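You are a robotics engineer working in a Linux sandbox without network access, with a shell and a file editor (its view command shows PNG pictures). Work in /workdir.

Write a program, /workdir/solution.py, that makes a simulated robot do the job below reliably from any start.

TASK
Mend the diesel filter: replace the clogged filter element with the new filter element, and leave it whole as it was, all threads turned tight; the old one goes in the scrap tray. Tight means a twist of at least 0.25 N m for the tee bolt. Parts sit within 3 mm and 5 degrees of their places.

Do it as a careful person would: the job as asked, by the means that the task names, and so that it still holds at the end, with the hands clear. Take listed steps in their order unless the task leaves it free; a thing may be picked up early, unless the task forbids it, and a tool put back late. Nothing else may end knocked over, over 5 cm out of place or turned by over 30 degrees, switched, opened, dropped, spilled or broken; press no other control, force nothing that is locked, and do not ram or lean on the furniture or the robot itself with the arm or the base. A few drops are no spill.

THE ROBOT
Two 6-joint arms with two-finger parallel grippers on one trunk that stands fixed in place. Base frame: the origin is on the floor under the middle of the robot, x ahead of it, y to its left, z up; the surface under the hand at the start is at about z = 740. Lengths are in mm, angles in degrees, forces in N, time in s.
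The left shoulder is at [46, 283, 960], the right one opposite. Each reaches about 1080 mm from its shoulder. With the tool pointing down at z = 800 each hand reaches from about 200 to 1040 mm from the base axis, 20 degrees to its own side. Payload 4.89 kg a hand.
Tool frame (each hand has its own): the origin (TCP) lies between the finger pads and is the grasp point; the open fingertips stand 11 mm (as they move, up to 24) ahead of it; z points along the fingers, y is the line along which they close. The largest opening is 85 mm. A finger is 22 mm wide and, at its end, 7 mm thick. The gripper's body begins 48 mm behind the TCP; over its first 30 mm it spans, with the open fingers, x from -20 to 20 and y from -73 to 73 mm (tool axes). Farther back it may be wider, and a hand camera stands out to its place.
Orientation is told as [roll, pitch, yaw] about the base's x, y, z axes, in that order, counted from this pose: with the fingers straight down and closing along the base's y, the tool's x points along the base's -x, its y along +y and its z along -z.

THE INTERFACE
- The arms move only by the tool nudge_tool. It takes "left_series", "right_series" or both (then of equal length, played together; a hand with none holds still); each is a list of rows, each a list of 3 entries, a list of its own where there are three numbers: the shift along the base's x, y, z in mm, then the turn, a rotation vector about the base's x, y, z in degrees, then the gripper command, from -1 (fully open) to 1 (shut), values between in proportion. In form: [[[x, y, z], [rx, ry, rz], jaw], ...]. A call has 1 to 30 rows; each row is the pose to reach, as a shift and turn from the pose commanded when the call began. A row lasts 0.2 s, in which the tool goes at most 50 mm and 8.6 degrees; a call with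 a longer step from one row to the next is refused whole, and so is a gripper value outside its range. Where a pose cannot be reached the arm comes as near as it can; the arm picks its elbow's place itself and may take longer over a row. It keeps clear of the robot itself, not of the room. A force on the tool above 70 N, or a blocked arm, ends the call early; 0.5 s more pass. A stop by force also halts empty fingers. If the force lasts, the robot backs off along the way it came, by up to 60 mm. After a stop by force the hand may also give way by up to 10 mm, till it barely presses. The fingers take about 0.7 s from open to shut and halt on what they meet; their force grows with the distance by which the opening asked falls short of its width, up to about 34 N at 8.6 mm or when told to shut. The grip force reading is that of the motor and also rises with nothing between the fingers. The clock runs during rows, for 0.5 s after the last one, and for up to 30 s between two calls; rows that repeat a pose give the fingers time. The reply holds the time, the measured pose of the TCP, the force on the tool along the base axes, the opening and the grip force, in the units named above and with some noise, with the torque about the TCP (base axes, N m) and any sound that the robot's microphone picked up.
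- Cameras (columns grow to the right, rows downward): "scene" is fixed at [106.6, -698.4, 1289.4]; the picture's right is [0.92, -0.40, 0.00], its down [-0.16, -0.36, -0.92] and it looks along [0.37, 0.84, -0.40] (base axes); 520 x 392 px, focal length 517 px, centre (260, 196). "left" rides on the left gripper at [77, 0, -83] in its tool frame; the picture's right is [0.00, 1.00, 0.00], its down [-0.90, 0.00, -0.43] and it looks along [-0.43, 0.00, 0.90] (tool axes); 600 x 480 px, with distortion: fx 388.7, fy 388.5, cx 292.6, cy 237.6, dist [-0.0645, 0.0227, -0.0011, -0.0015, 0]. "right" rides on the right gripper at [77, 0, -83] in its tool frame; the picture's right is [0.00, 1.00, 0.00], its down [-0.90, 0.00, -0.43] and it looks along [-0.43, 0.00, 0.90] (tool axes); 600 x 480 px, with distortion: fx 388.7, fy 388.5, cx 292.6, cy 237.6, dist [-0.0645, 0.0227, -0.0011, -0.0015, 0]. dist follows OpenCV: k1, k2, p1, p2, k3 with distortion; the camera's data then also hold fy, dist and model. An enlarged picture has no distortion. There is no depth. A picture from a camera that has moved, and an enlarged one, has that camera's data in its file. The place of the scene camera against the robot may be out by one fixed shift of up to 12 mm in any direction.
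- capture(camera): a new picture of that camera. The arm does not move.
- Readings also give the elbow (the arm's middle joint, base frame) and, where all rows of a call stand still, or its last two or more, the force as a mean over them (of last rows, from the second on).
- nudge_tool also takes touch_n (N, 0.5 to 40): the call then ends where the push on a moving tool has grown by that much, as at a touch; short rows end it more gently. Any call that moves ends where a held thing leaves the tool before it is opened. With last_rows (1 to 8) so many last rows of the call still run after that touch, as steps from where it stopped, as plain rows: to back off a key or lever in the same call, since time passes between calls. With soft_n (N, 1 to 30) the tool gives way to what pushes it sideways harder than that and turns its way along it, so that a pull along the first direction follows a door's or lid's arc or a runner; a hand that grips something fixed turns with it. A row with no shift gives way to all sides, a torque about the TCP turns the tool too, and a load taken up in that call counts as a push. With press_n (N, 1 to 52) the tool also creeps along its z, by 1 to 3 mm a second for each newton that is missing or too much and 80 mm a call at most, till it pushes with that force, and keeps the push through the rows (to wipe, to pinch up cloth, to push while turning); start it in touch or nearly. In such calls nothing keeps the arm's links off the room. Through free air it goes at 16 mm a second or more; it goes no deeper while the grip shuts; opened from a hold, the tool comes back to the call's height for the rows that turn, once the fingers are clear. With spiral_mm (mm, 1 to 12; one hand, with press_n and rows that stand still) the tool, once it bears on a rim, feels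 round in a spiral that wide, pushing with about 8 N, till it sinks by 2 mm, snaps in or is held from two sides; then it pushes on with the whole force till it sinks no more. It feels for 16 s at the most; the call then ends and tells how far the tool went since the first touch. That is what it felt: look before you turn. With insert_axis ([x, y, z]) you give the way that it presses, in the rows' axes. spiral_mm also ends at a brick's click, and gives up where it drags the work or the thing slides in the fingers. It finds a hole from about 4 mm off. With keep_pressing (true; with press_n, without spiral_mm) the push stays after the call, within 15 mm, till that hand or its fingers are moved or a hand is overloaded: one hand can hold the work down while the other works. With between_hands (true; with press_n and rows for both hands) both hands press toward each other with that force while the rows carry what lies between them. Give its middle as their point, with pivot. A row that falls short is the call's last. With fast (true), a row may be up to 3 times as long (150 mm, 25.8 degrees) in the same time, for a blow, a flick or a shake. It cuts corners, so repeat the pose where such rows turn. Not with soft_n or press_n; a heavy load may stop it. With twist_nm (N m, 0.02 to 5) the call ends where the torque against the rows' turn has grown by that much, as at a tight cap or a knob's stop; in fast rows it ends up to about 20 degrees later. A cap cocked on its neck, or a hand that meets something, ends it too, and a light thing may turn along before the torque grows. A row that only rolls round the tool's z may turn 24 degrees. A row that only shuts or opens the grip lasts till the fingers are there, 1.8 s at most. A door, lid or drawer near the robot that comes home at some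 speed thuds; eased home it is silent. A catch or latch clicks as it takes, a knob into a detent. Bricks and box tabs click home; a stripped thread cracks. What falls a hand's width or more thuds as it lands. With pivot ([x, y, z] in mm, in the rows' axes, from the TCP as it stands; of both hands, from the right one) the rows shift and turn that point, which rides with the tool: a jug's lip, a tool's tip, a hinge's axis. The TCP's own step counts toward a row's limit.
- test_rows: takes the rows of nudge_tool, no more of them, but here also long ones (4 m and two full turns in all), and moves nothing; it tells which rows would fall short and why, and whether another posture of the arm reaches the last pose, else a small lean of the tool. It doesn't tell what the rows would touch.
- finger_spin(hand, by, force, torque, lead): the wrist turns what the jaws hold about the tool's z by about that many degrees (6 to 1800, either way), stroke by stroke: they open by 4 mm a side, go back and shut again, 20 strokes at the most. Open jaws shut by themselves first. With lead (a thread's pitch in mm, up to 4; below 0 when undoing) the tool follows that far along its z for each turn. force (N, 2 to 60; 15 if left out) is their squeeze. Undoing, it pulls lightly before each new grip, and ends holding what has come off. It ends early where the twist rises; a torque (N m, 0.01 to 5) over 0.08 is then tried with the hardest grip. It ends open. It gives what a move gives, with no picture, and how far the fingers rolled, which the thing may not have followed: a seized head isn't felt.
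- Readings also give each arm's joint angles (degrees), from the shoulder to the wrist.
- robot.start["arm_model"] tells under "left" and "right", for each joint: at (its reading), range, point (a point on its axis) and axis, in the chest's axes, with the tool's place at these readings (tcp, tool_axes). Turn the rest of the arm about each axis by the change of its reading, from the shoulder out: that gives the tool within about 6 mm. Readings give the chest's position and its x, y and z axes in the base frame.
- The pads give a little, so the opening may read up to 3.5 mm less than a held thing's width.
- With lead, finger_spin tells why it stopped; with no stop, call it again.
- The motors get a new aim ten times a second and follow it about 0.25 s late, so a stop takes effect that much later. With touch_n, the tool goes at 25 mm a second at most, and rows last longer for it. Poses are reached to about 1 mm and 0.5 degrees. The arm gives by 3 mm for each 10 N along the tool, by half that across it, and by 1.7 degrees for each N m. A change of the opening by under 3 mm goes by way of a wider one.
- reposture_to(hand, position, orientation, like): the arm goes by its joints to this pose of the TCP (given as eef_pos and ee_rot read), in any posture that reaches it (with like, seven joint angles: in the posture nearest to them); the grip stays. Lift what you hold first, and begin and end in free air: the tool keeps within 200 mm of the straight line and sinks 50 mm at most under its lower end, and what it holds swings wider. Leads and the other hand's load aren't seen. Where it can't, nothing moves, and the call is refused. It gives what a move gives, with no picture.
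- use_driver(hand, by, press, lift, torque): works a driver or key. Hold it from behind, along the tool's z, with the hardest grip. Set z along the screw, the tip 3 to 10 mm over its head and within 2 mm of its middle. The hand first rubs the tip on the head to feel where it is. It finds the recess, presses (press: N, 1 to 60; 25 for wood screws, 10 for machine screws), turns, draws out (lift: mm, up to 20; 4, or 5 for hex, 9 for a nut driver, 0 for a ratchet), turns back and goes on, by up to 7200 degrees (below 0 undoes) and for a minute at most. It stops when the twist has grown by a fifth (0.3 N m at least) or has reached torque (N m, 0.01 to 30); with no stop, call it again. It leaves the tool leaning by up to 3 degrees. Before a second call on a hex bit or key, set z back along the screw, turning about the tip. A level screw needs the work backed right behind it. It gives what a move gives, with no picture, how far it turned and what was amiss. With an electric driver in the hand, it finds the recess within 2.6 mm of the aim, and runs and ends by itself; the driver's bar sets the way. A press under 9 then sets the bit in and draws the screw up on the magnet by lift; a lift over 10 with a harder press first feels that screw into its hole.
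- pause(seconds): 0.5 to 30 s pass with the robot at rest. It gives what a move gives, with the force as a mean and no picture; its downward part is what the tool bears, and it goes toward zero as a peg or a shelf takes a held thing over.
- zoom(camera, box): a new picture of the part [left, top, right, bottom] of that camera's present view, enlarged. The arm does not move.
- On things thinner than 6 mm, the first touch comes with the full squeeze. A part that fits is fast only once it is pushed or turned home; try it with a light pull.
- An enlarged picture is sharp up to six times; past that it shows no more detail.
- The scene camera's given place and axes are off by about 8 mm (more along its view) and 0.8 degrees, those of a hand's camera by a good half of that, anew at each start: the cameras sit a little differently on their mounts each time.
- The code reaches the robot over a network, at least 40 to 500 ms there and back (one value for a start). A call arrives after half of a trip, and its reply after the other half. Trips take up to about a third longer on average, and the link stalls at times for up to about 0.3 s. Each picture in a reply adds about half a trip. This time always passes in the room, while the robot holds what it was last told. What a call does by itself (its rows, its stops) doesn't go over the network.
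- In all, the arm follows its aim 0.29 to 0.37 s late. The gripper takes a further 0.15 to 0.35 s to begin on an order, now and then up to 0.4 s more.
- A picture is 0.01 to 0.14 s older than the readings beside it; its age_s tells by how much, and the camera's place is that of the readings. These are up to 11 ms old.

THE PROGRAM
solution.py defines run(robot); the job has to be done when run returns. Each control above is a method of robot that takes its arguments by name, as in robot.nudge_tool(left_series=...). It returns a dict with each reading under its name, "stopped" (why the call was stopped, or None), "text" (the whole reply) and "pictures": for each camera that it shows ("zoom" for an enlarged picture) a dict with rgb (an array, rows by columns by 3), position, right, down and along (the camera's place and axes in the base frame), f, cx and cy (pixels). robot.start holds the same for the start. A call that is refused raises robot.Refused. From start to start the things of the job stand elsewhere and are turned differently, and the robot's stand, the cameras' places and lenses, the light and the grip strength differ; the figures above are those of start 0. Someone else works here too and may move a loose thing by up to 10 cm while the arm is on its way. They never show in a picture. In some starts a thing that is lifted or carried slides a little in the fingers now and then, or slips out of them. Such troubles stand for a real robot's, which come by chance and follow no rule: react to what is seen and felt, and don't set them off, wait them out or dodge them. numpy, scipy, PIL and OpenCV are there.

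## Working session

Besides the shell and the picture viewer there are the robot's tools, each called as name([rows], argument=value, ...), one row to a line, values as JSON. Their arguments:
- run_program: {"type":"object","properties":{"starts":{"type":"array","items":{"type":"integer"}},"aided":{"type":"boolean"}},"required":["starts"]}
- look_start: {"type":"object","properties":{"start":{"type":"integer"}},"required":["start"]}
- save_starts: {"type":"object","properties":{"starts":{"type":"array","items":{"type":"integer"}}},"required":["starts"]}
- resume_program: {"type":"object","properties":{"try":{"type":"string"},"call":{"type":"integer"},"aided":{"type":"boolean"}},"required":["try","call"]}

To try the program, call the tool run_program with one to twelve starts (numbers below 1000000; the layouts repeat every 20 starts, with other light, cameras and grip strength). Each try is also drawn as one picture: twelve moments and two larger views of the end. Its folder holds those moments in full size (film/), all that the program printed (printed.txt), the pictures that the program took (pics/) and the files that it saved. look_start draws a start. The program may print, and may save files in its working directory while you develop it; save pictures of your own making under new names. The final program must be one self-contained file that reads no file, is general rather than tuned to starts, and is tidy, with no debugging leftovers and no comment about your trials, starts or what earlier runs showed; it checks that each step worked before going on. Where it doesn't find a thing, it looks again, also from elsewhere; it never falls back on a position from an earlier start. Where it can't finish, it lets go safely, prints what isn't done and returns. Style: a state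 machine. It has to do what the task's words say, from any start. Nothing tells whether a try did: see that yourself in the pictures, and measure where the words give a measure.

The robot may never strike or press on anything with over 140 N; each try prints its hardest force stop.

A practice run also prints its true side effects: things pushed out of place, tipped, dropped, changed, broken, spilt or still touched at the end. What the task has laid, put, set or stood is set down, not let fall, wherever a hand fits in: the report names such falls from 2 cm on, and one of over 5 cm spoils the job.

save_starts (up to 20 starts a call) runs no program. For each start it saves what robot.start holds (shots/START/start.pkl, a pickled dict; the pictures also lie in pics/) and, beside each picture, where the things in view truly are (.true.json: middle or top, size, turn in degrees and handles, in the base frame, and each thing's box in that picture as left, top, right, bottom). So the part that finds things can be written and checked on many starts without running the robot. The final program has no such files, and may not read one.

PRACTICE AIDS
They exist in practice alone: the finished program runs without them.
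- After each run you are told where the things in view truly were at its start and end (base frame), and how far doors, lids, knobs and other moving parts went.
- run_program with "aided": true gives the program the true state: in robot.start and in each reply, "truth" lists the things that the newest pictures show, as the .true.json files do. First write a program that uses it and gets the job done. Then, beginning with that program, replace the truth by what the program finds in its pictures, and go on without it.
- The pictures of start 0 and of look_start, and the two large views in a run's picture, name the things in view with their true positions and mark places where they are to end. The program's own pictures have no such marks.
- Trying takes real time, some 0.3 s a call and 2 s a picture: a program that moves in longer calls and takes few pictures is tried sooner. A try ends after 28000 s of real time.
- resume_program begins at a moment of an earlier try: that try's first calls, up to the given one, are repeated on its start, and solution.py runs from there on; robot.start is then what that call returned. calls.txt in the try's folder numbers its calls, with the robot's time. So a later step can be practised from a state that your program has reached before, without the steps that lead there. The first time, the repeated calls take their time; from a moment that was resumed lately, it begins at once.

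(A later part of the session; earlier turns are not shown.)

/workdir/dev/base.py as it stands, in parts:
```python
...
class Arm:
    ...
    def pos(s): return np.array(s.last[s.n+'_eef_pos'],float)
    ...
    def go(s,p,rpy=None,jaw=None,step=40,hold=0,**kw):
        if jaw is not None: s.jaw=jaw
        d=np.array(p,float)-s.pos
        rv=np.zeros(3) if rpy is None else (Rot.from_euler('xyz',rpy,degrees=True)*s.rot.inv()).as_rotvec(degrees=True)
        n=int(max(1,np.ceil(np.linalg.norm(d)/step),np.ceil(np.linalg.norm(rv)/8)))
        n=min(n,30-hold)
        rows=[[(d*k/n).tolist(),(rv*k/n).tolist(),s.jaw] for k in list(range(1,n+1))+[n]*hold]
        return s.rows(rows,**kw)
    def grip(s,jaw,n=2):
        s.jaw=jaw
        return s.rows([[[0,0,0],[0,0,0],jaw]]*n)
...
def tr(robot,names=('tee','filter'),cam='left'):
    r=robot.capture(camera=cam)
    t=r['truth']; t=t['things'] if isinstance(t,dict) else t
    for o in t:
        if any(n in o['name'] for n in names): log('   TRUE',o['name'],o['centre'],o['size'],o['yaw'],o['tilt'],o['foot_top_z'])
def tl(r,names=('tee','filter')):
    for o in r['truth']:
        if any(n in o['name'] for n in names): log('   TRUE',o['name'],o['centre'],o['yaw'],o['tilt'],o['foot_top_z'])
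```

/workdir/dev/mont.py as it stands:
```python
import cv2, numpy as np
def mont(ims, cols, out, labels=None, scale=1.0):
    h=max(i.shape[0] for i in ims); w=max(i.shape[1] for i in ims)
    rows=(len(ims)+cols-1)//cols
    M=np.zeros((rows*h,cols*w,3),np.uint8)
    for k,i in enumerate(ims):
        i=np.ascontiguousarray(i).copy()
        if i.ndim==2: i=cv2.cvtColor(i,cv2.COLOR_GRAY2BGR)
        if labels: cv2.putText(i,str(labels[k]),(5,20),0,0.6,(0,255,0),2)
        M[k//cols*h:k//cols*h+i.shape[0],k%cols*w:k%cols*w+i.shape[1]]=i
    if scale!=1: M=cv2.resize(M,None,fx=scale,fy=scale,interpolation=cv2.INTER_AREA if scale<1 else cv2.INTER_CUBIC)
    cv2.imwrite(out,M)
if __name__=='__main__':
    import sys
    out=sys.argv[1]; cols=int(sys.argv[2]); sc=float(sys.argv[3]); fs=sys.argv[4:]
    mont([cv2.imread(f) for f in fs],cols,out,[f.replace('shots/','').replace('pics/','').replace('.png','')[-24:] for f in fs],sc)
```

run_program(starts=[1,2,3,4,5,6,7,8,9,10,11,12], aided=true)

```text
start 1: the program ran to its end; ended at 251 s after 146 calls; force stops 0; side effects: none; picture: runs/010_start1/film.png
truly, at the start (base frame, mm): new filter element middle [475.0, -100.0, 776.0], turned -171.0 degrees; filter lid middle [470.0, 90.0, 880.0], turned -90.0 degrees; tee bolt middle [470.0, 90.0, 887.0], turned -90.0 degrees; scrap tray top [320.0, -65.0, 744.0], turned -90.0 degrees; leaflet middle [697.0, 120.0, 873.0], turned -87.0 degrees; yellow plug middle [448.0, -187.0, 748.0], turned -90.0 degrees; yellow plug middle [448.0, -283.0, 748.0], turned -90.0 degrees; wiring chart middle [726.0, -400.0, 873.0], turned -90.0 degrees; red plug middle [448.0, -352.0, 748.0], turned -90.0 degrees; yellow lead middle [335.0, -235.0, 743.0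]; jaw crown middle [525.0, 425.0, 750.0], turned -90.0 degrees; scrap tray middle [320.0, -65.0, 752.0], turned -90.0 degrees
truly, at the end (base frame, mm): new filter element middle [470.0, 89.0, 856.0], turned -127.0 degrees; filter lid middle [269.0, 183.0, 776.0], turned -10.0 degrees; tee bolt middle [419.0, 158.0, 807.0], turned -50.0 degrees; clogged filter element middle [320.0, -64.0, 780.0], turned -90.0 degrees; scrap tray top [320.0, -65.0, 744.0], turned -90.0 degrees; red plug middle [448.0, -448.0, 748.0], turned -90.0 degrees; feeder arm middle [309.0, 383.0, 773.0], turned -70.0 degrees; scrap tray middle [320.0, -65.0, 752.0], turned -90.0 degrees; red plug middle [448.0, -352.0, 748.0], turned -90.0 degrees; red lead middle [335.0, -400.0, 743.0]; wiring chart middle [726.0, -400.0, 873.0], turned -90.0 degrees; yellow plug middle [448.0, -283.0, 748.0], turned -90.0 degrees
strokes 13
LOST see lid None

start 2: the program ran to its end; ended at 301 s after 163 calls; force stops 0; side effects: none; picture: runs/010_start2/film.png
truly, at the start (base frame, mm): new filter element middle [443.0, -74.0, 776.0], turned 107.0 degrees; filter lid middle [470.0, 90.0, 880.0], turned -90.0 degrees; tee bolt middle [470.0, 90.0, 887.0], turned -90.0 degrees; scrap tray top [320.0, -65.0, 744.0], turned -90.0 degrees; yellow plug middle [448.0, -187.0, 748.0], turned -90.0 degrees; yellow plug middle [448.0, -283.0, 748.0], turned -90.0 degrees; leaflet middle [695.0, 134.0, 873.0], turned -82.0 degrees; red plug middle [448.0, -352.0, 748.0], turned -90.0 degrees; wiring chart middle [726.0, -400.0, 873.0], turned -90.0 degrees; yellow lead middle [335.0, -235.0, 743.0]; scrap tray middle [320.0, -65.0, 752.0], turned -90.0 degrees; red plug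 middle [448.0, -448.0, 748.0], turned -90.0 degrees; red lead middle [335.0, -400.0, 743.0]
truly, at the end (base frame, mm): filter lid middle [469.0, 90.0, 880.0], turned -89.0 degrees; tee bolt middle [470.0, 90.0, 895.0], turned 63.0 degrees; clogged filter element middle [319.0, -66.0, 780.0], turned -90.0 degrees; scrap tray top [320.0, -65.0, 744.0], turned -90.0 degrees; leaflet middle [695.0, 134.0, 873.0], turned -82.0 degrees; scrap tray middle [320.0, -65.0, 752.0], turned -90.0 degrees; yellow plug middle [448.0, -187.0, 748.0], turned -90.0 degrees; red plug middle [448.0, -448.0, 748.0], turned -90.0 degrees; feeder arm middle [309.0, 383.0, 773.0], turned -70.0 degrees; red plug middle [448.0, -352.0, 748.0], turned -90.0 degrees; red lead middle [335.0, -400.0, 743.0]; wiring chart middle [726.0, -400.0, 873.0], turned -90.0 degrees; jaw crown middle [525.0, 425.0, 750.0], turned -90.0 degrees; yellow plug middle [448.0, -283.0, 748.0], turned -90.0 degrees
strokes 13

start 3: the program ran to its end; ended at 198 s after 99 calls; force stops 0; side effects: filter lid on the floor; picture: runs/010_start3/film.png
truly, at the start (base frame, mm): new filter element middle [668.0, 41.0, 776.0], turned -158.0 degrees; filter lid middle [570.0, 90.0, 880.0], turned -90.0 degrees; tee bolt middle [570.0, 90.0, 887.0], turned -90.0 degrees; scrap tray top [420.0, -65.0, 744.0], turned -90.0 degrees; feeder arm middle [409.0, 383.0, 773.0], turned -70.0 degrees; yellow plug middle [548.0, -187.0, 748.0], turned -90.0 degrees; drive shaft middle [405.0, 468.0, 802.0], turned -90.0 degrees; yellow plug middle [548.0, -283.0, 748.0], turned -90.0 degrees; yellow lead middle [435.0, -235.0, 743.0]; red plug middle [548.0, -352.0, 748.0], turned -90.0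 degrees; top nut middle [515.0, 425.0, 750.0], turned -90.0 degrees
truly, at the end (base frame, mm): new filter element middle [668.0, 41.0, 776.0], turned -158.0 degrees; tee bolt middle [521.0, 155.0, 807.0], turned -50.0 degrees; clogged filter element middle [570.0, 90.0, 856.0], turned -90.0 degrees; scrap tray top [420.0, -65.0, 744.0], turned -90.0 degrees; scrap tray middle [420.0, -65.0, 752.0], turned -90.0 degrees; red lead middle [435.0, -400.0, 743.0]; red plug middle [548.0, -448.0, 748.0], turned -90.0 degrees; feeder arm middle [409.0, 383.0, 773.0], turned -70.0 degrees; red plug middle [548.0, -352.0, 748.0], turned -90.0 degrees
strokes 13
LOST held lid stopped in row 9 (left hand): the held thing left the tool; the commanded pose is now the measured one

start 4: the program ran to its end; ended at 336 s after 163 calls; force stops 0; side effects: none; picture: runs/010_start4/film.png
truly, at the start (base frame, mm): new filter element middle [460.0, -67.0, 776.0], turned -68.0 degrees; filter lid middle [470.0, 140.0, 880.0], turned -90.0 degrees; tee bolt middle [470.0, 140.0, 887.0], turned -90.0 degrees; scrap tray top [320.0, -15.0, 744.0], turned -90.0 degrees; leaflet middle [693.0, 185.0, 873.0], turned -86.0 degrees; feeder arm middle [309.0, 433.0, 773.0], turned -70.0 degrees; yellow plug middle [448.0, -137.0, 748.0], turned -90.0 degrees; jaw crown middle [525.0, 475.0, 750.0], turned -90.0 degrees; top nut middle [415.0, 475.0, 750.0], turned -90.0 degrees; drive shaft middle [305.0, 518.0, 802.0], turned -90.0 degrees
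truly, at the end (base frame, mm): filter lid middle [471.0, 140.0, 880.0], turned -89.0 degrees; tee bolt middle [470.0, 140.0, 895.0], turned 69.0 degrees; clogged filter element middle [320.0, -16.0, 780.0], turned -90.0 degrees; scrap tray top [320.0, -15.0, 744.0], turned -90.0 degrees; leaflet middle [693.0, 185.0, 873.0], turned -86.0 degrees; scrap tray middle [320.0, -15.0, 752.0], turned -90.0 degrees; yellow plug middle [448.0, -137.0, 748.0], turned -90.0 degrees; red plug middle [448.0, -398.0, 748.0], turned -90.0 degrees; feeder arm middle [309.0, 433.0, 773.0], turned -70.0 degrees; red plug middle [448.0, -302.0, 748.0], turned -90.0 degrees; top nut middle [415.0, 475.0, 750.0], turned -90.0 degrees; jaw crown middle [525.0, 475.0, 750.0], turned -90.0 degrees; red lead middle [335.0, -350.0, 743.0]; wiring chart middle [726.0, -350.0, 873.0], turned -90.0 degrees
strokes 13

start 5: the program ran to its end; ended at 290 s after 163 calls; force stops 0; side effects: none; picture: runs/010_start5/film.png
truly, at the start (base frame, mm): new filter element middle [559.0, -10.0, 776.0], turned -33.0 degrees; filter lid middle [570.0, 190.0, 880.0], turned -90.0 degrees; tee bolt middle [570.0, 190.0, 887.0], turned -90.0 degrees; scrap tray top [420.0, 35.0, 744.0], turned -90.0 degrees; feeder arm middle [409.0, 483.0, 773.0], turned -70.0 degrees; yellow plug middle [548.0, -87.0, 748.0], turned -90.0 degrees; scrap tray middle [420.0, 35.0, 752.0], turned -90.0 degrees; drive shaft middle [405.0, 568.0, 802.0], turned -90.0 degrees; yellow lead middle [435.0, -135.0, 743.0]; yellow plug middle [548.0, -183.0, 748.0], turned -90.0 degrees; top nut middle [515.0, 525.0, 750.0], turned -90.0 degrees; parts block middle [405.0, 565.0, 763.0],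 turned -90.0 degrees; red plug middle [548.0, -252.0, 748.0], turned -90.0 degrees; jaw crown middle [625.0, 525.0, 750.0], turned -90.0 degrees; thrust washer middle [405.0, 640.0, 764.0], turned -90.0 degrees; red lead middle [435.0, -300.0, 743.0]
truly, at the end (base frame, mm): filter lid middle [570.0, 191.0, 880.0], turned -86.0 degrees; tee bolt middle [570.0, 190.0, 895.0], turned 71.0 degrees; clogged filter element middle [419.0, 35.0, 780.0], turned -90.0 degrees; scrap tray top [420.0, 35.0, 744.0], turned -90.0 degrees; leaflet middle [799.0, 242.0, 873.0], turned -84.0 degrees; scrap tray middle [420.0, 35.0, 752.0], turned -90.0 degrees; yellow plug middle [548.0, -87.0, 748.0], turned -90.0 degrees; feeder arm middle [409.0, 483.0, 773.0], turned -70.0 degrees; red plug middle [548.0, -348.0, 748.0], turned -90.0 degrees; top nut middle [515.0, 525.0, 750.0], turned -90.0 degrees; jaw crown middle [625.0, 525.0, 750.0], turned -90.0 degrees; red lead middle [435.0, -300.0, 743.0]
strokes 13

start 6: the program ran to its end; ended at 349 s after 178 calls; force stops 0; side effects: none; picture: runs/010_start6/film.png
truly, at the start (base frame, mm): new filter element middle [566.0, -58.0, 776.0], turned 137.0 degrees; filter lid middle [570.0, 140.0, 880.0], turned -90.0 degrees; tee bolt middle [570.0, 140.0, 887.0], turned -90.0 degrees; scrap tray top [420.0, -15.0, 744.0], turned -90.0 degrees; yellow plug middle [548.0, -137.0, 748.0], turned -90.0 degrees; yellow plug middle [548.0, -233.0, 748.0], turned -90.0 degrees; leaflet middle [799.0, 146.0, 873.0], turned -95.0 degrees; yellow lead middle [435.0, -185.0, 743.0]; red plug middle [548.0, -302.0, 748.0], turned -90.0 degrees; feeder arm middle [409.0, 433.0, 773.0], turned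 -70.0 degrees; scrap tray middle [420.0, -15.0, 752.0], turned -90.0 degrees; jaw crown middle [625.0, 475.0, 750.0], turned -90.0 degrees; top nut middle [515.0, 475.0, 750.0], turned -90.0 degrees; drive shaft middle [405.0, 518.0, 802.0], turned -90.0 degrees
truly, at the end (base frame, mm): filter lid middle [570.0, 141.0, 880.0], turned -88.0 degrees; tee bolt middle [570.0, 140.0, 895.0], turned -101.0 degrees; clogged filter element middle [420.0, -15.0, 780.0], turned -90.0 degrees; scrap tray top [420.0, -15.0, 744.0], turned -90.0 degrees; leaflet middle [799.0, 146.0, 873.0], turned -95.0 degrees; scrap tray middle [420.0, -15.0, 752.0], turned -90.0 degrees; yellow plug middle [548.0, -137.0, 748.0], turned -90.0 degrees; feeder arm middle [409.0, 433.0, 773.0], turned -70.0 degrees; red plug middle [548.0, -398.0, 748.0], turned -90.0 degrees; red lead middle [435.0, -350.0, 743.0]; top nut middle [515.0, 475.0, 750.0], turned -90.0 degrees; jaw crown middle [625.0, 475.0, 750.0], turned -90.0 degrees
strokes 16

start 7: the program ran to its end; ended at 302 s after 163 calls; force stops 0; side effects: none; picture: runs/010_start7/film.png
truly, at the start (base frame, mm): new filter element middle [554.0, -19.0, 776.0], turned 152.0 degrees; filter lid middle [520.0, 140.0, 880.0], turned -90.0 degrees; tee bolt middle [520.0, 140.0, 887.0], turned -90.0 degrees; scrap tray top [370.0, -15.0, 744.0], turned -90.0 degrees; jaw crown middle [575.0, 475.0, 750.0], turned -90.0 degrees; leaflet middle [728.0, 156.0, 873.0], turned -94.0 degrees; top nut middle [465.0, 475.0, 750.0], turned -90.0 degrees; yellow plug middle [498.0, -137.0, 748.0], turned -90.0 degrees; yellow plug middle [498.0, -233.0, 748.0], turned -90.0 degrees; red plug middle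 [498.0, -302.0, 748.0], turned -90.0 degrees; yellow lead middle [385.0, -185.0, 743.0]; leaflet middle [764.0, 645.0, 873.0], turned -90.0 degrees
truly, at the end (base frame, mm): filter lid middle [520.0, 139.0, 880.0], turned -89.0 degrees; tee bolt middle [520.0, 140.0, 895.0], turned 63.0 degrees; clogged filter element middle [373.0, -13.0, 780.0], turned -90.0 degrees; scrap tray top [370.0, -15.0, 744.0], turned -90.0 degrees; leaflet middle [728.0, 156.0, 873.0], turned -94.0 degrees; scrap tray middle [370.0, -15.0, 752.0], turned -90.0 degrees; yellow plug middle [498.0, -137.0, 748.0], turned -90.0 degrees; feeder arm middle [359.0, 433.0, 773.0], turned -70.0 degrees; red plug middle [498.0, -398.0, 748.0], turned -90.0 degrees; red lead middle [385.0, -350.0, 743.0]; jaw crown middle [575.0, 475.0, 750.0], turned -90.0 degrees; red plug middle [498.0, -302.0, 748.0], turned -90.0 degrees
strokes 13

start 8: the program ran to its end; ended at 313 s after 163 calls; force stops 0; side effects: none; picture: runs/010_start8/film.png
truly, at the start (base frame, mm): new filter element middle [512.0, -43.0, 776.0], turned 173.0 degrees; filter lid middle [520.0, 140.0, 880.0], turned -90.0 degrees; tee bolt middle [520.0, 140.0, 887.0], turned -90.0 degrees; scrap tray top [370.0, -15.0, 744.0], turned -90.0 degrees; yellow plug middle [498.0, -137.0, 748.0], turned -90.0 degrees; feeder arm middle [359.0, 433.0, 773.0], turned -70.0 degrees; yellow plug middle [498.0, -233.0, 748.0], turned -90.0 degrees; top nut middle [465.0, 475.0, 750.0], turned -90.0 degrees; drive shaft middle [355.0, 518.0, 802.0], turned -90.0 degrees; jaw crown middle [575.0, 475.0, 750.0], turned -90.0 degrees; red plug middle [498.0, -302.0, 748.0], turned -90.0 degrees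; yellow lead middle [385.0, -185.0, 743.0]; parts block middle [355.0, 515.0, 763.0], turned -90.0 degrees; wiring chart middle [776.0, -350.0, 873.0], turned -90.0 degrees; scrap tray middle [370.0, -15.0, 752.0], turned -90.0 degrees; thrust washer middle [355.0, 590.0, 764.0], turned -90.0 degrees
truly, at the end (base frame, mm): filter lid middle [519.0, 139.0, 880.0], turned -88.0 degrees; tee bolt middle [520.0, 140.0, 895.0], turned 62.0 degrees; clogged filter element middle [371.0, -16.0, 780.0], turned -90.0 degrees; scrap tray top [370.0, -15.0, 744.0], turned -90.0 degrees; leaflet middle [750.0, 121.0, 873.0], turned -90.0 degrees; scrap tray middle [370.0, -15.0, 752.0], turned -90.0 degrees; yellow plug middle [498.0, -137.0, 748.0], turned -90.0 degrees; red plug middle [498.0, -398.0, 748.0], turned -90.0 degrees; feeder arm middle [359.0, 433.0, 773.0], turned -70.0 degrees; red lead middle [385.0, -350.0, 743.0]; top nut middle [465.0, 475.0, 750.0], turned -90.0 degrees; jaw crown middle [575.0, 475.0, 750.0], turned -90.0 degrees; red plug middle [498.0, -302.0, 748.0], turned -90.0 degrees
strokes 13

start 9: the program ran to its end; ended at 297 s after 163 calls; force stops 0; side effects: none; picture: runs/010_start9/film.png
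truly, at the start (base frame, mm): new filter element middle [540.0, -100.0, 776.0], turned -32.0 degrees; filter lid middle [470.0, 90.0, 880.0], turned -90.0 degrees; tee bolt middle [470.0, 90.0, 887.0], turned -90.0 degrees; scrap tray top [320.0, -65.0, 744.0], turned -90.0 degrees; yellow plug middle [448.0, -187.0, 748.0], turned -90.0 degrees; yellow plug middle [448.0, -283.0, 748.0], turned -90.0 degrees; red plug middle [448.0, -352.0, 748.0], turned -90.0 degrees; wiring chart middle [726.0, -400.0, 873.0], turned -90.0 degrees; yellow lead middle [335.0, -235.0, 743.0]; feeder arm middle [309.0, 383.0, 773.0], turned -70.0 degrees; jaw crown middle [525.0, 425.0, 750.0], turned -90.0 degrees; top nut middle [415.0, 425.0, 750.0], turned -90.0 degrees; drive shaft middle [305.0, 468.0, 802.0], turned -90.0 degrees; scrap tray middle [320.0, -65.0, 752.0], turned -90.0 degrees; leaflet middle [717.0, 125.0, 873.0], turned -93.0 degrees; red plug middle [448.0, -448.0, 748.0], turned -90.0 degrees
truly, at the end (base frame, mm): filter lid middle [470.0, 90.0, 880.0], turned -89.0 degrees; tee bolt middle [470.0, 90.0, 895.0], turned 65.0 degrees; clogged filter element middle [320.0, -65.0, 780.0], turned -90.0 degrees; scrap tray top [320.0, -65.0, 744.0], turned -90.0 degrees; leaflet middle [717.0, 125.0, 873.0], turned -93.0 degrees; scrap tray middle [320.0, -65.0, 752.0], turned -90.0 degrees; yellow plug middle [448.0, -187.0, 748.0], turned -90.0 degrees; red plug middle [448.0, -448.0, 748.0], turned -90.0 degrees; feeder arm middle [309.0, 383.0, 773.0], turned -70.0 degrees; red plug middle [448.0, -352.0, 748.0], turned -90.0 degrees; red lead middle [335.0, -400.0, 743.0]; wiring chart middle [726.0, -400.0, 873.0], turned -90.0 degrees; top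 nut middle [415.0, 425.0, 750.0], turned -90.0 degrees; jaw crown middle [525.0, 425.0, 750.0], turned -90.0 degrees; yellow plug middle [448.0, -283.0, 748.0], turned -90.0 degrees
strokes 13

start 10: the program ran to its end; ended at 314 s after 153 calls; force stops 0; side effects: none; picture: runs/010_start10/film.png
truly, at the start (base frame, mm): new filter element middle [465.0, -121.0, 776.0], turned 107.0 degrees; filter lid middle [470.0, 90.0, 880.0], turned -90.0 degrees; tee bolt middle [470.0, 90.0, 887.0], turned -90.0 degrees; scrap tray top [320.0, -65.0, 744.0], turned -90.0 degrees; leaflet middle [687.0, 81.0, 873.0], turned -91.0 degrees; wiring chart middle [726.0, -400.0, 873.0], turned -90.0 degrees; jaw crown middle [525.0, 425.0, 750.0], turned -90.0 degrees; top nut middle [415.0, 425.0, 750.0], turned -90.0 degrees; yellow plug middle [448.0, -187.0, 748.0], turned -90.0 degrees; yellow plug middle [448.0, -283.0, 748.0], turned -90.0 degrees; red plug middle [448.0, -352.0, 748.0], turned -90.0 degrees
truly, at the end (base frame, mm): new filter element middle [470.0, 90.0, 856.0], turned 152.0 degrees; filter lid middle [333.0, 127.0, 776.0], turned -33.0 degrees; tee bolt middle [419.0, 156.0, 807.0], turned 128.0 degrees; clogged filter element middle [318.0, -66.0, 780.0], turned -90.0 degrees; scrap tray top [320.0, -65.0, 744.0], turned -90.0 degrees; scrap tray middle [320.0, -65.0, 752.0], turned -90.0 degrees; red plug middle [448.0, -448.0, 748.0], turned -90.0 degrees; red plug middle [448.0, -352.0, 748.0], turned -90.0 degrees; feeder arm middle [309.0, 383.0, 773.0], turned -70.0 degrees; red lead middle [335.0, -400.0, 743.0]; wiring chart middle [726.0, -400.0, 873.0], turned -90.0 degrees; leaflet middle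 [687.0, 81.0, 873.0], turned -91.0 degrees; yellow plug middle [448.0, -283.0, 748.0], turned -90.0 degrees
strokes 14
LOST held lid stopped in row 9 (left hand): the held thing left the tool; the commanded pose is now the measured one

start 11: the program ran to its end; ended at 313 s after 168 calls; force stops 0; side effects: none; picture: runs/010_start11/film.png
truly, at the start (base frame, mm): new filter element middle [454.0, -124.0, 776.0], turned -132.0 degrees; filter lid middle [470.0, 40.0, 880.0], turned -90.0 degrees; tee bolt middle [470.0, 40.0, 887.0], turned -90.0 degrees; scrap tray top [320.0, -115.0, 744.0], turned -90.0 degrees; leaflet middle [667.0, 89.0, 873.0], turned -77.0 degrees; wiring chart middle [726.0, -450.0, 873.0], turned -90.0 degrees; yellow plug middle [448.0, -237.0, 748.0], turned -90.0 degrees; jaw crown middle [525.0, 375.0, 750.0], turned -90.0 degrees; feeder arm middle [309.0, 333.0, 773.0], turned -70.0 degrees; top nut middle [415.0, 375.0, 750.0], turned -90.0 degrees
truly, at the end (base frame, mm): filter lid middle [470.0, 40.0, 880.0], turned -90.0 degrees; tee bolt middle [470.0, 40.0, 895.0], turned -117.0 degrees; clogged filter element middle [322.0, -115.0, 780.0], turned -90.0 degrees; scrap tray top [320.0, -115.0, 744.0], turned -90.0 degrees; leaflet middle [667.0, 89.0, 873.0], turned -77.0 degrees; scrap tray middle [320.0, -115.0, 752.0], turned -90.0 degrees; yellow plug middle [448.0, -237.0, 748.0], turned -90.0 degrees; red plug middle [448.0, -498.0, 748.0], turned -90.0 degrees; red plug middle [448.0, -402.0, 748.0], turned -90.0 degrees; feeder arm middle [309.0, 333.0, 773.0], turned -70.0 degrees; red lead middle [335.0, -450.0, 743.0]; wiring chart middle [726.0, -450.0, 873.0],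 turned -90.0 degrees; yellow plug middle [448.0, -333.0, 748.0], turned -90.0 degrees; top nut middle [415.0, 375.0, 750.0], turned -90.0 degrees; jaw crown middle [525.0, 375.0, 750.0], turned -90.0 degrees
strokes 14

start 12: the program ran to its end; ended at 283 s after 163 calls; force stops 0; side effects: none; picture: runs/010_start12/film.png
truly, at the start (base frame, mm): new filter element middle [551.0, -93.0, 776.0], turned -37.0 degrees; filter lid middle [470.0, 90.0, 880.0], turned -90.0 degrees; tee bolt middle [470.0, 90.0, 887.0], turned -90.0 degrees; scrap tray top [320.0, -65.0, 744.0], turned -90.0 degrees; wiring chart middle [726.0, -400.0, 873.0], turned -90.0 degrees; yellow plug middle [448.0, -283.0, 748.0], turned -90.0 degrees; yellow plug middle [448.0, -187.0, 748.0], turned -90.0 degrees; red plug middle [448.0, -352.0, 748.0], turned -90.0 degrees; leaflet middle [714.0, 90.0, 873.0], turned -90.0 degrees
truly, at the end (base frame, mm): filter lid middle [470.0, 90.0, 880.0], turned -90.0 degrees; tee bolt middle [470.0, 90.0, 895.0], turned 60.0 degrees; clogged filter element middle [319.0, -65.0, 780.0], turned -90.0 degrees; scrap tray top [320.0, -65.0, 744.0], turned -90.0 degrees; leaflet middle [714.0, 90.0, 873.0], turned -90.0 degrees; scrap tray middle [320.0, -65.0, 752.0], turned -90.0 degrees; yellow plug middle [448.0, -187.0, 748.0], turned -90.0 degrees; red plug middle [448.0, -448.0, 748.0], turned -90.0 degrees; feeder arm middle [309.0, 383.0, 773.0], turned -70.0 degrees; red plug middle [448.0, -352.0, 748.0], turned -90.0 degrees; red lead middle [335.0, -400.0, 743.0]; wiring chart middle [726.0, -400.0, 873.0], turned -90.0 degrees; top nut middle [415.0, 425.0, 750.0], turned -90.0 degrees; jaw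 crown middle [525.0, 425.0, 750.0], turned -90.0 degrees; yellow plug middle [448.0, -283.0, 748.0], turned -90.0 degrees
strokes 13
```

```bash
cd /workdir; cat > dev/slides.py <<'E'
import json,glob,sys,numpy as np
from scipy.spatial.transform import Rotation as Rot
D=np.diag([-1.,1,-1])
for f in sorted(glob.glob(f'runs/{sys.argv[1]}_*/log.jsonl'),key=lambda s:int(s.split('start')[1].split('/')[0])):
    L=[json.loads(l) for l in open(f)]
    print(f.split('/')[1],'grip',max(l.get('left_finger_force',0) for l in L))
    prev=None; rest={}
    for i,l in enumerate(L):
        ex=[k for k in l if not k.startswith('left') and k not in('stopped','time','kind','tag','true','taken')]
        if ex: print('  ',i,l.get('time'),{k:l[k] for k in ex})
        if l['kind']!='move': continue
        p=np.array(l['left_eef_pos']); R=Rot.from_euler('xyz',l['left_ee_rot'],degrees=True).as_matrix()@D
        held=None
        if l['left_finger_force']>10:
            o=l['left_opening']
            for k,w in(('bolt',22),('lid',75),('old',54),('new',54)):
                if k in l['true'] and abs(o-w)<8 and np.linalg.norm(l['true'][k][0]-p)<80: held=k
        cur=None
        if held:
            t=l['true'][held]; cur=(held,R.T@(t[0]-p),t[2])
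            if prev and prev[0]==held and (np.linalg.norm(prev[1]-cur[1])>1.6 or abs(prev[2]-cur[2])>1):
                print('  ',i,l['time'],l['tag'],held,prev[1].round(1),prev[2],'->',cur[1].round(1),cur[2],'o',l['left_opening'],'z',p[2],'touch' if l['stopped'] else '')
            rest.pop(held,None)
        prev=cur
        for k,t in l['true'].items():
            if k==held: continue
            if k in rest and np.linalg.norm(np.array(t[0])-rest[k])>5: print('  ',i,l['time'],l['tag'],'MOVED',k,rest[k],t,'hand',p,l['left_opening'])
            rest[k]=t[0]
E
python3 dev/slides.py 010
```

```text
010_start1 grip 40.5
   81 165.1 {'stopped in row 3 (left hand)': "the force on the tool changed by as much as was asked; the commanded pose now lies on the row's line, as far along as the tool got"}
   96 184.7 {'stopped in row 2 (left hand)': "the force on the tool changed by as much as was asked; the commanded pose now lies on the row's line, as far along as the tool got"}
   114 208.4 {'stopped in row 3 (left hand)': "the force on the tool changed by as much as was asked; the commanded pose now lies on the row's line, as far along as the tool got"}
   131 231.3 {'stopped in row 3 (left hand)': "the force on the tool changed by as much as was asked; the commanded pose now lies on the row's line, as far along as the tool got"}
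   138 239.7 see lid MOVED lid [334.0, 99.0, 776.0] [[295.0, 180.0, 776.0], -31.0, 0] hand [334.3  98.3 828.5] 85.4
   139 242.5 {'stopped in row 3 (left hand)': "the force on the tool changed by as much as was asked; the commanded pose now lies on the row's line, as far along as the tool got"}
   139 242.5 see lid MOVED lid [295.0, 180.0, 776.0] [[287.0, 185.0, 776.0], -30.0, 0] hand [315.7 132.  807. ] 85.7
   140 245.0 see lid MOVED lid [287.0, 185.0, 776.0] [[280.0, 166.0, 776.0], -26.0, 0] hand [315.8 131.5 806.2] 0.0
   142 248.1 lost MOVED lid [280.0, 166.0, 776.0] [[269.0, 183.0, 776.0], -10.0, 0] hand [315.3 131.5 806.4] 85.3
010_start2 grip 33.6
   81 175.0 {'stopped in row 3 (left hand)': "the force on the tool changed by as much as was asked; the commanded pose now lies on the row's line, as far along as the tool got"}
   96 196.5 {'stopped in row 2 (left hand)': "the force on the tool changed by as much as was asked; the commanded pose now lies on the row's line, as far along as the tool got"}
   114 222.5 {'stopped in row 3 (left hand)': "the force on the tool changed by as much as was asked; the commanded pose now lies on the row's line, as far along as the tool got"}
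   131 247.7 {'stopped in row 4 (left hand)': "the force on the tool changed by as much as was asked; the commanded pose now lies on the row's line, as far along as the tool got"}
   146 272.6 {'stopped in row 4 (left hand)': "the force on the tool changed by as much as was asked; the commanded pose now lies on the row's line, as far along as the tool got"}
   159 297.2 {'stopped in row 5 (left hand)': "the force on the tool changed by as much as was asked; the commanded pose now lies on the row's line, as far along as the tool got"}
010_start3 grip 32.3
   81 174.3 {'stopped in row 3 (left hand)': "the force on the tool changed by as much as was asked; the commanded pose now lies on the row's line, as far along as the tool got"}
   93 191.8 {'heard': 'thud, thud, thud', 'stopped in row 9 (left hand)': 'the held thing left the tool; the commanded pose is now the measured one'}
   95 195.2 lost MOVED lid [324.0, 297.0, 49.0] [[565.0, 307.0, 37.0], -24.0, 92] hand [435.2 100.  949.7] 85.6
010_start4 grip 38.5
   81 192.8 {'stopped in row 3 (left hand)': "the force on the tool changed by as much as was asked; the commanded pose now lies on the row's line, as far along as the tool got"}
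   96 217.4 {'stopped in row 2 (left hand)': "the force on the tool changed by as much as was asked; the commanded pose now lies on the row's line, as far along as the tool got"}
   114 247.2 {'stopped in row 3 (left hand)': "the force on the tool changed by as much as was asked; the commanded pose now lies on the row's line, as far along as the tool got"}
   131 275.4 {'stopped in row 4 (left hand)': "the force on the tool changed by as much as was asked; the commanded pose now lies on the row's line, as far along as the tool got"}
   146 303.9 {'stopped in row 3 (left hand)': "the force on the tool changed by as much as was asked; the commanded pose now lies on the row's line, as far along as the tool got"}
   159 331.1 {'stopped in row 5 (left hand)': "the force on the tool changed by as much as was asked; the commanded pose now lies on the row's line, as far along as the tool got"}
   159 331.1 held bolt bolt [ 1.8 -0.7 55. ] 0 -> [ 0.3 -0.3 54.5] 0 o 21.5 z 949.5 touch
010_start5 grip 33.3
   81 170.7 {'stopped in row 3 (left hand)': "the force on the tool changed by as much as was asked; the commanded pose now lies on the row's line, as far along as the tool got"}
   94 189.1 held lid lid [ 0.1  0.1 -2. ] 0 -> [-0.1 -0.3  3.4] 0 o 74.7 z 797.4 
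   96 191.0 {'stopped in row 2 (left hand)': "the force on the tool changed by as much as was asked; the commanded pose now lies on the row's line, as far along as the tool got"}
   114 215.8 {'stopped in row 3 (left hand)': "the force on the tool changed by as much as was asked; the commanded pose now lies on the row's line, as far along as the tool got"}
   131 238.5 {'stopped in row 2 (left hand)': "the force on the tool changed by as much as was asked; the commanded pose now lies on the row's line, as far along as the tool got"}
   146 262.5 {'stopped in row 3 (left hand)': "the force on the tool changed by as much as was asked; the commanded pose now lies on the row's line, as far along as the tool got"}
   157 281.9 held bolt bolt [-1.3  0.1 54. ] 2 -> [-1.7  0.2 57.2] 2 o 21.5 z 1040.2 
   159 286.7 {'stopped in row 5 (left hand)': "the force on the tool changed by as much as was asked; the commanded pose now lies on the row's line, as far along as the tool got"}
   159 286.7 held bolt bolt [-1.7  0.2 57.2] 2 -> [-2.   0.  56.6] 0 o 21.5 z 951.6 touch
010_start6 grip 36.6
   96 214.6 {'stopped in row 3 (left hand)': "the force on the tool changed by as much as was asked; the commanded pose now lies on the row's line, as far along as the tool got"}
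   111 237.8 {'stopped in row 2 (left hand)': "the force on the tool changed by as much as was asked; the commanded pose now lies on the row's line, as far along as the tool got"}
   129 265.9 {'stopped in row 3 (left hand)': "the force on the tool changed by as much as was asked; the commanded pose now lies on the row's line, as far along as the tool got"}
   146 292.3 {'stopped in row 4 (left hand)': "the force on the tool changed by as much as was asked; the commanded pose now lies on the row's line, as far along as the tool got"}
   161 318.9 {'stopped in row 3 (left hand)': "the force on the tool changed by as much as was asked; the commanded pose now lies on the row's line, as far along as the tool got"}
   174 344.3 {'stopped in row 5 (left hand)': "the force on the tool changed by as much as was asked; the commanded pose now lies on the row's line, as far along as the tool got"}
010_start7 grip 24.5
   81 174.9 {'stopped in row 3 (left hand)': "the force on the tool changed by as much as was asked; the commanded pose now lies on the row's line, as far along as the tool got"}
   96 196.6 {'stopped in row 3 (left hand)': "the force on the tool changed by as much as was asked; the commanded pose now lies on the row's line, as far along as the tool got"}
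   114 222.6 {'stopped in row 3 (left hand)': "the force on the tool changed by as much as was asked; the commanded pose now lies on the row's line, as far along as the tool got"}
   120 231.3 see new MOVED new [554.0, -19.0, 776.0] [[488.0, -52.0, 776.0], 152.0, 0] hand [554.3 -20.  871.8] 85.2
   131 248.0 {'stopped in row 4 (left hand)': "the force on the tool changed by as much as was asked; the commanded pose now lies on the row's line, as far along as the tool got"}
   146 273.2 {'stopped in row 3 (left hand)': "the force on the tool changed by as much as was asked; the commanded pose now lies on the row's line, as far along as the tool got"}
   159 297.5 {'stopped in row 5 (left hand)': "the force on the tool changed by as much as was asked; the commanded pose now lies on the row's line, as far along as the tool got"}
010_start8 grip 39.3
   81 182.3 {'stopped in row 3 (left hand)': "the force on the tool changed by as much as was asked; the commanded pose now lies on the row's line, as far along as the tool got"}
   96 204.7 {'stopped in row 2 (left hand)': "the force on the tool changed by as much as was asked; the commanded pose now lies on the row's line, as far along as the tool got"}
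   114 231.5 {'stopped in row 3 (left hand)': "the force on the tool changed by as much as was asked; the commanded pose now lies on the row's line, as far along as the tool got"}
   131 257.4 {'stopped in row 4 (left hand)': "the force on the tool changed by as much as was asked; the commanded pose now lies on the row's line, as far along as the tool got"}
   142 275.6 held lid lid [-0.6 -0.2  0.7] 0 -> [-1.3  0.5  6. ] 0 o 74.4 z 947.0 
   146 283.2 {'stopped in row 3 (left hand)': "the force on the tool changed by as much as was asked; the commanded pose now lies on the row's line, as far along as the tool got"}
   159 308.4 {'stopped in row 5 (left hand)': "the force on the tool changed by as much as was asked; the commanded pose now lies on the row's line, as far along as the tool got"}
010_start9 grip 38.4
   81 173.3 {'stopped in row 3 (left hand)': "the force on the tool changed by as much as was asked; the commanded pose now lies on the row's line, as far along as the tool got"}
   96 194.4 {'stopped in row 2 (left hand)': "the force on the tool changed by as much as was asked; the commanded pose now lies on the row's line, as far along as the tool got"}
   114 219.7 {'stopped in row 3 (left hand)': "the force on the tool changed by as much as was asked; the commanded pose now lies on the row's line, as far along as the tool got"}
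   131 244.3 {'stopped in row 4 (left hand)': "the force on the tool changed by as much as was asked; the commanded pose now lies on the row's line, as far along as the tool got"}
   146 269.0 {'stopped in row 3 (left hand)': "the force on the tool changed by as much as was asked; the commanded pose now lies on the row's line, as far along as the tool got"}
   159 293.1 {'stopped in row 5 (left hand)': "the force on the tool changed by as much as was asked; the commanded pose now lies on the row's line, as far along as the tool got"}
010_start10 grip 30.5
   86 202.6 {'stopped in row 3 (left hand)': "the force on the tool changed by as much as was asked; the commanded pose now lies on the row's line, as far along as the tool got"}
   101 227.2 {'stopped in row 2 (left hand)': "the force on the tool changed by as much as was asked; the commanded pose now lies on the row's line, as far along as the tool got"}
   119 257.2 {'stopped in row 3 (left hand)': "the force on the tool changed by as much as was asked; the commanded pose now lies on the row's line, as far along as the tool got"}
   136 286.1 {'stopped in row 3 (left hand)': "the force on the tool changed by as much as was asked; the commanded pose now lies on the row's line, as far along as the tool got"}
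   147 306.1 {'stopped in row 9 (left hand)': 'the held thing left the tool; the commanded pose is now the measured one'}
010_start11 grip 34.2
   86 186.7 {'stopped in row 3 (left hand)': "the force on the tool changed by as much as was asked; the commanded pose now lies on the row's line, as far along as the tool got"}
   101 208.4 {'stopped in row 2 (left hand)': "the force on the tool changed by as much as was asked; the commanded pose now lies on the row's line, as far along as the tool got"}
   119 234.5 {'stopped in row 3 (left hand)': "the force on the tool changed by as much as was asked; the commanded pose now lies on the row's line, as far along as the tool got"}
   125 243.3 see new MOVED new [454.0, -124.0, 776.0] [[549.0, -151.0, 776.0], -131.0, 0] hand [ 455.  -122.9  868.5] 85.0
   136 259.0 {'stopped in row 2 (left hand)': "the force on the tool changed by as much as was asked; the commanded pose now lies on the row's line, as far along as the tool got"}
   151 284.3 {'stopped in row 3 (left hand)': "the force on the tool changed by as much as was asked; the commanded pose now lies on the row's line, as far along as the tool got"}
   164 309.1 {'stopped in row 5 (left hand)': "the force on the tool changed by as much as was asked; the commanded pose now lies on the row's line, as far along as the tool got"}
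010_start12 grip 39.3
   81 165.8 {'stopped in row 3 (left hand)': "the force on the tool changed by as much as was asked; the commanded pose now lies on the row's line, as far along as the tool got"}
   96 185.8 {'stopped in row 2 (left hand)': "the force on the tool changed by as much as was asked; the commanded pose now lies on the row's line, as far along as the tool got"}
   114 209.6 {'stopped in row 3 (left hand)': "the force on the tool changed by as much as was asked; the commanded pose now lies on the row's line, as far along as the tool got"}
   131 233.0 {'stopped in row 4 (left hand)': "the force on the tool changed by as much as was asked; the commanded pose now lies on the row's line, as far along as the tool got"}
   146 256.4 {'stopped in row 4 (left hand)': "the force on the tool changed by as much as was asked; the commanded pose now lies on the row's line, as far along as the tool got"}
   159 279.4 {'stopped in row 5 (left hand)': "the force on the tool changed by as much as was asked; the commanded pose now lies on the row's line, as far along as the tool got"}
```

```bash
cd /workdir; sed -i "s/not k.startswith('left') and/not k.startswith(('left','stopped')) and/" dev/slides.py; python3 - <<'E'
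import json
for s,a,b in((3,88,97),(10,143,151),(6,62,84)):
    L=[json.loads(l) for l in open(f'runs/010_start{s}/log.jsonl')]
    for l in L[a:b]:
        if l['kind']=='move' and (s!=6 or l['left_opening']<30): print(s,l['time'],l['left_eef_pos'],l['left_ee_rot'][2],l['left_opening'],l['left_finger_force'],l.get('left_mean force'),l['true'].get('lid' if s!=6 else 'bolt'),l.get('heard'))
E
python3 dev/mont.py view/a.png 4 0.75 $(ls runs/010_start3/pics/*.png | tail -4) $(ls runs/010_start10/pics/*.png | tail -4)
```

```text
3 184.3 [569.2, 90.4, 879.6] -52.7 84.8 0.2 None [[570.0, 90.0, 880.0], -90.0, 0] None
3 186.7 [569.4, 90.3, 879.9] -52.7 75.2 31.3 [0.0, 0.23, 1.63] [[570.0, 89.0, 880.0], -90.0, 0] None
3 188.8 [570.5, 90.0, 950.2] -53.2 75.2 31.4 None [[571.0, 89.0, 950.0], -90.0, 0] None
3 191.8 [435.1, 100.1, 949.7] 0.3 0.1 25.8 None [[324.0, 297.0, 49.0], 12.0, 152] thud, thud, thud
3 195.2 [435.2, 100.0, 949.7] 0.3 85.6 0.1 [-0.17, -0.02, -0.04] [[565.0, 307.0, 37.0], -24.0, 92] None
10 297.1 [334.5, 100.9, 829.7] -0.3 84.6 0.0 None [[335.0, 99.0, 776.0], -36.0, 0] None
10 300.4 [334.8, 97.9, 775.9] 0.2 84.6 0.1 None [[335.0, 99.0, 776.0], -36.0, 0] None
10 302.9 [334.8, 97.9, 776.1] 0.2 75.4 29.7 [-0.06, 0.23, 0.47] [[335.0, 98.0, 776.0], -35.0, 0] None
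10 306.1 [336.7, 99.8, 932.3] 0.2 0.1 22.7 None [[333.0, 127.0, 776.0], -33.0, 0] None
10 310.1 [336.2, 99.5, 932.8] 0.2 85.0 0.1 [0.05, -0.1, -0.05] [[333.0, 127.0, 776.0], -33.0, 0] None
6 141.8 [570.1, 139.9, 950.0] -89.8 22.1 36.5 [0.25, -0.02, 0.31] [[570.0, 140.0, 893.0], -87.0, 0] None
6 144.8 [570.1, 140.3, 950.6] 90.2 22.1 35.8 [0.4, -0.15, -7.84] [[570.0, 140.0, 894.0], 93.0, 0] None
6 152.8 [569.8, 140.7, 950.9] -89.8 21.9 35.5 [1.01, -0.3, 0.1] [[570.0, 140.0, 894.0], 93.0, 0] None
6 156.0 [570.0, 139.4, 951.5] 90.2 21.9 35.4 [4.45, -1.62, -7.68] [[570.0, 140.0, 895.0], -87.0, 0] None
6 164.4 [570.1, 140.6, 950.1] -89.9 21.8 35.8 [0.47, -0.09, -0.01] [[570.0, 140.0, 894.0], -87.0, 0] None
6 167.5 [569.6, 139.7, 952.8] 90.1 21.8 36.6 [-0.13, 0.16, -1.1] [[570.0, 140.0, 897.0], 93.0, 0] None
6 175.6 [570.3, 139.4, 949.8] -90.1 21.8 36.3 [0.13, -0.21, -0.05] [[570.0, 140.0, 894.0], 94.0, 0] None
6 178.6 [569.6, 140.3, 953.4] 90.1 21.8 35.9 [-0.27, -0.1, -1.32] [[570.0, 140.0, 898.0], -85.0, 0] None
6 186.3 [570.1, 139.5, 951.3] -89.7 21.5 35.6 [0.09, 0.1, -0.02] [[570.0, 140.0, 894.0], -84.0, 0] None
6 189.4 [569.5, 139.3, 953.7] 90.0 21.5 36.3 [0.81, 1.33, -0.83] [[569.0, 139.0, 897.0], 96.0, 0] None
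```

View /workdir/view/a.png

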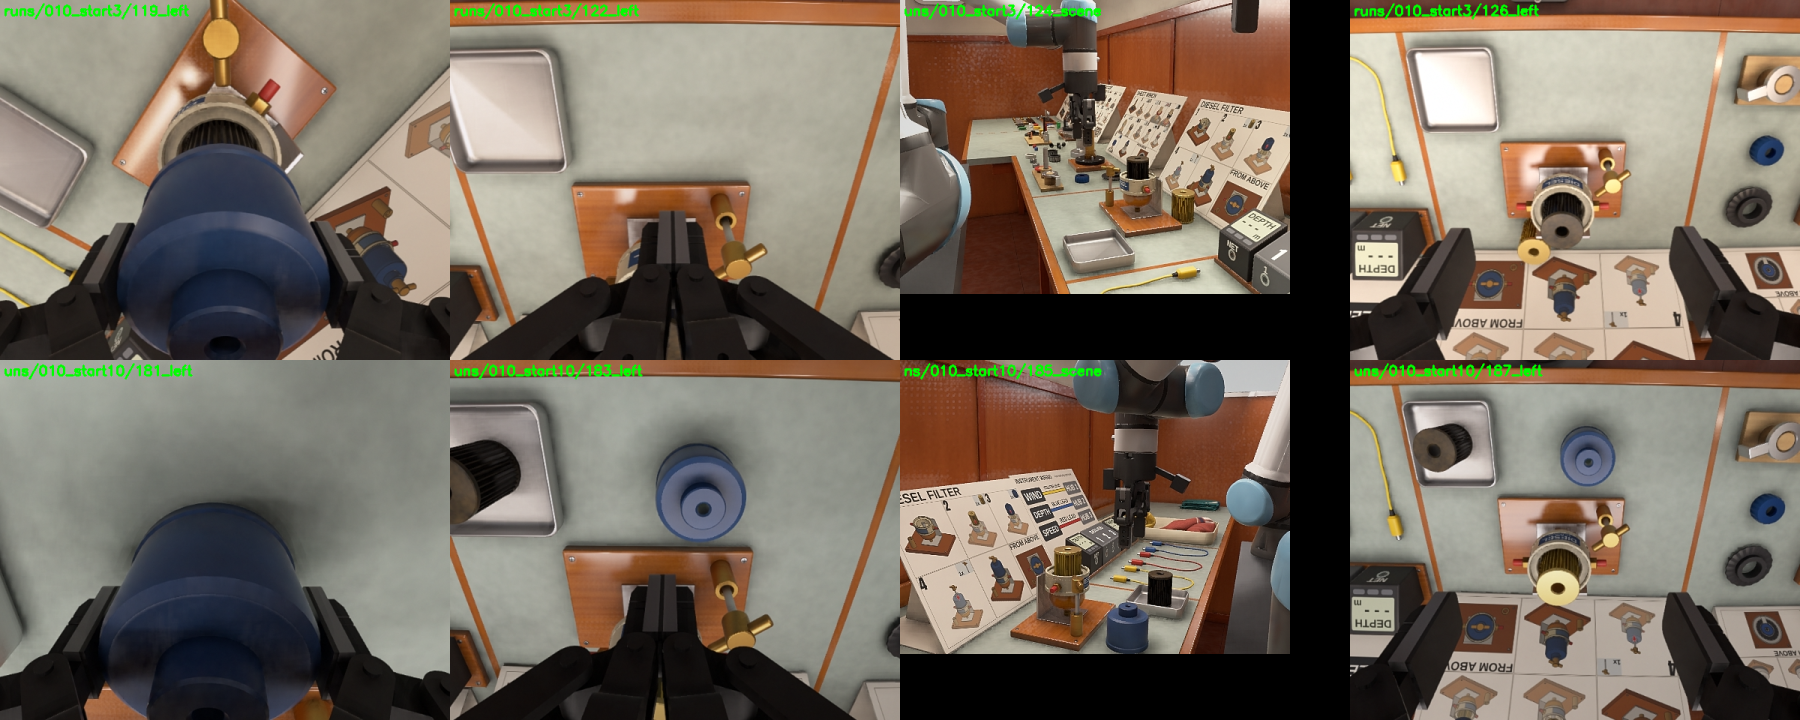

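```bash
cd /workdir; grep -n "180.7" runs/004*/calls.txt; cat dev/base.py > solution.py; cat >> solution.py <<'E'
def run(robot):
    L=Arm(robot,'left'); L.jaw=1
    L.go([470,90,949],[0,0,90])
    L.grip(-1,2); tl(L.last,('tee','lid'))
    L.go([470,90,870],[0,0,90],touch_n=3); tl(L.last,('tee','lid'))
    z=L.pos[2]+4
    L.go([470,90,z],[0,0,90])
    L.grip(1,3)
    L.go([470,90,z+15],[0,0,90],touch_n=8,hold=3); tr(robot,('tee','lid'))
    L.go([470,90,z+70],[0,0,90],hold=3); tr(robot,('tee','lid'))
    robot.zoom(camera='scene',box=[215,110,345,240])
    L.go([480,255,z+70],[0,0,90],step=20)
    L.go([480,255,z-80],[0,0,90],step=20)
    L.go([480,255,z-110],[0,0,90],touch_n=6); tl(L.last,('tee','lid'))
    L.grip(-1,2); tl(L.last,('tee','lid'))
    L.go([480,255,900],[0,0,90]); tr(robot,('tee','lid'))
    L.go([480,255,z-104],[0,0,90]);L.go([480,255,z-104],[0,0,90])
    L.grip(1,3)
    L.go([480,255,z+70],[0,0,90],step=20); tl(L.last,('tee','lid'))
    L.go([470,90,z+70],[0,0,90],step=20)
    L.go([470,90,z+66],[0,0,90],step=20); tl(L.last,('tee','lid'))
    L.go([470,90,z-5],[0,0,90],touch_n=6); tl(L.last,('tee','lid'))
    L.grip(-1,2); tl(L.last,('tee','lid'))
    L.go([470,90,980],[0,0,90])
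    L.go([470,90,980],[0,0,0])
    L.go([470,90,870],[0,0,0],touch_n=3); tl(L.last,('tee','lid'))
    L.go([470,90,980],[0,0,0])
    L.go([470,90,980],[0,0,45])
    L.go([470,90,870],[0,0,45],touch_n=3); tl(L.last,('tee','lid'))
    L.go([470,90,980],[0,0,45])
E
```

```text
88:88 180.7 s nudge_tool
```

resume_program(try="004_start0", call=88, aided=true)

```text
start 0: the program ran to its end; ended at 241 s after 31 calls; force stops 0; side effects: none; picture: runs/011_start0/film.png
truly, at the start (base frame, mm): new filter element middle [445.0, -117.0, 776.0], turned 174.0 degrees; filter lid middle [470.0, 90.0, 880.0], turned -90.0 degrees; tee bolt middle [470.0, 90.0, 887.0], turned -90.0 degrees; scrap tray top [320.0, -65.0, 744.0], turned -90.0 degrees; yellow plug middle [448.0, -187.0, 748.0], turned -90.0 degrees; yellow plug middle [448.0, -283.0, 748.0], turned -90.0 degrees; red plug middle [448.0, -352.0, 748.0], turned -90.0 degrees; wiring chart middle [726.0, -400.0, 873.0], turned -90.0 degrees; yellow lead middle [335.0, -235.0, 743.0]; scrap tray middle [320.0, -65.0, 752.0], turned -90.0 degrees; leaflet middle [728.0, 96.0, 873.0], turned -90.0 degrees; red plug middle [448.0, -448.0, 748.0], turned -90.0 degrees
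truly, at the end (base frame, mm): new filter element middle [445.0, -117.0, 776.0], turned 174.0 degrees; filter lid middle [470.0, 91.0, 880.0], turned -90.0 degrees; tee bolt middle [470.0, 90.0, 895.0], turned 91.0 degrees; clogged filter element middle [470.0, 90.0, 856.0], turned -90.0 degrees; scrap tray top [320.0, -65.0, 744.0], turned -90.0 degrees; leaflet middle [728.0, 96.0, 873.0], turned -90.0 degrees; scrap tray middle [320.0, -65.0, 752.0], turned -90.0 degrees; yellow plug middle [448.0, -187.0, 748.0], turned -90.0 degrees; feeder arm middle [309.0, 383.0, 773.0], turned -70.0 degrees; red plug middle [448.0, -448.0, 748.0], turned -90.0 degrees; top nut middle [415.0, 425.0, 750.0], turned -90.0 degrees; jaw crown middle [525.0, 425.0, 750.0], turned -90.0 degrees; red plug middle [448.0, -352.0, 748.0], turned -90.0 degrees; yellow lead middle [335.0, -235.0, 743.0]; red lead middle [335.0, -400.0, 743.0]; wiring chart middle [726.0, -400.0, 873.0], turned -90.0 degrees
```

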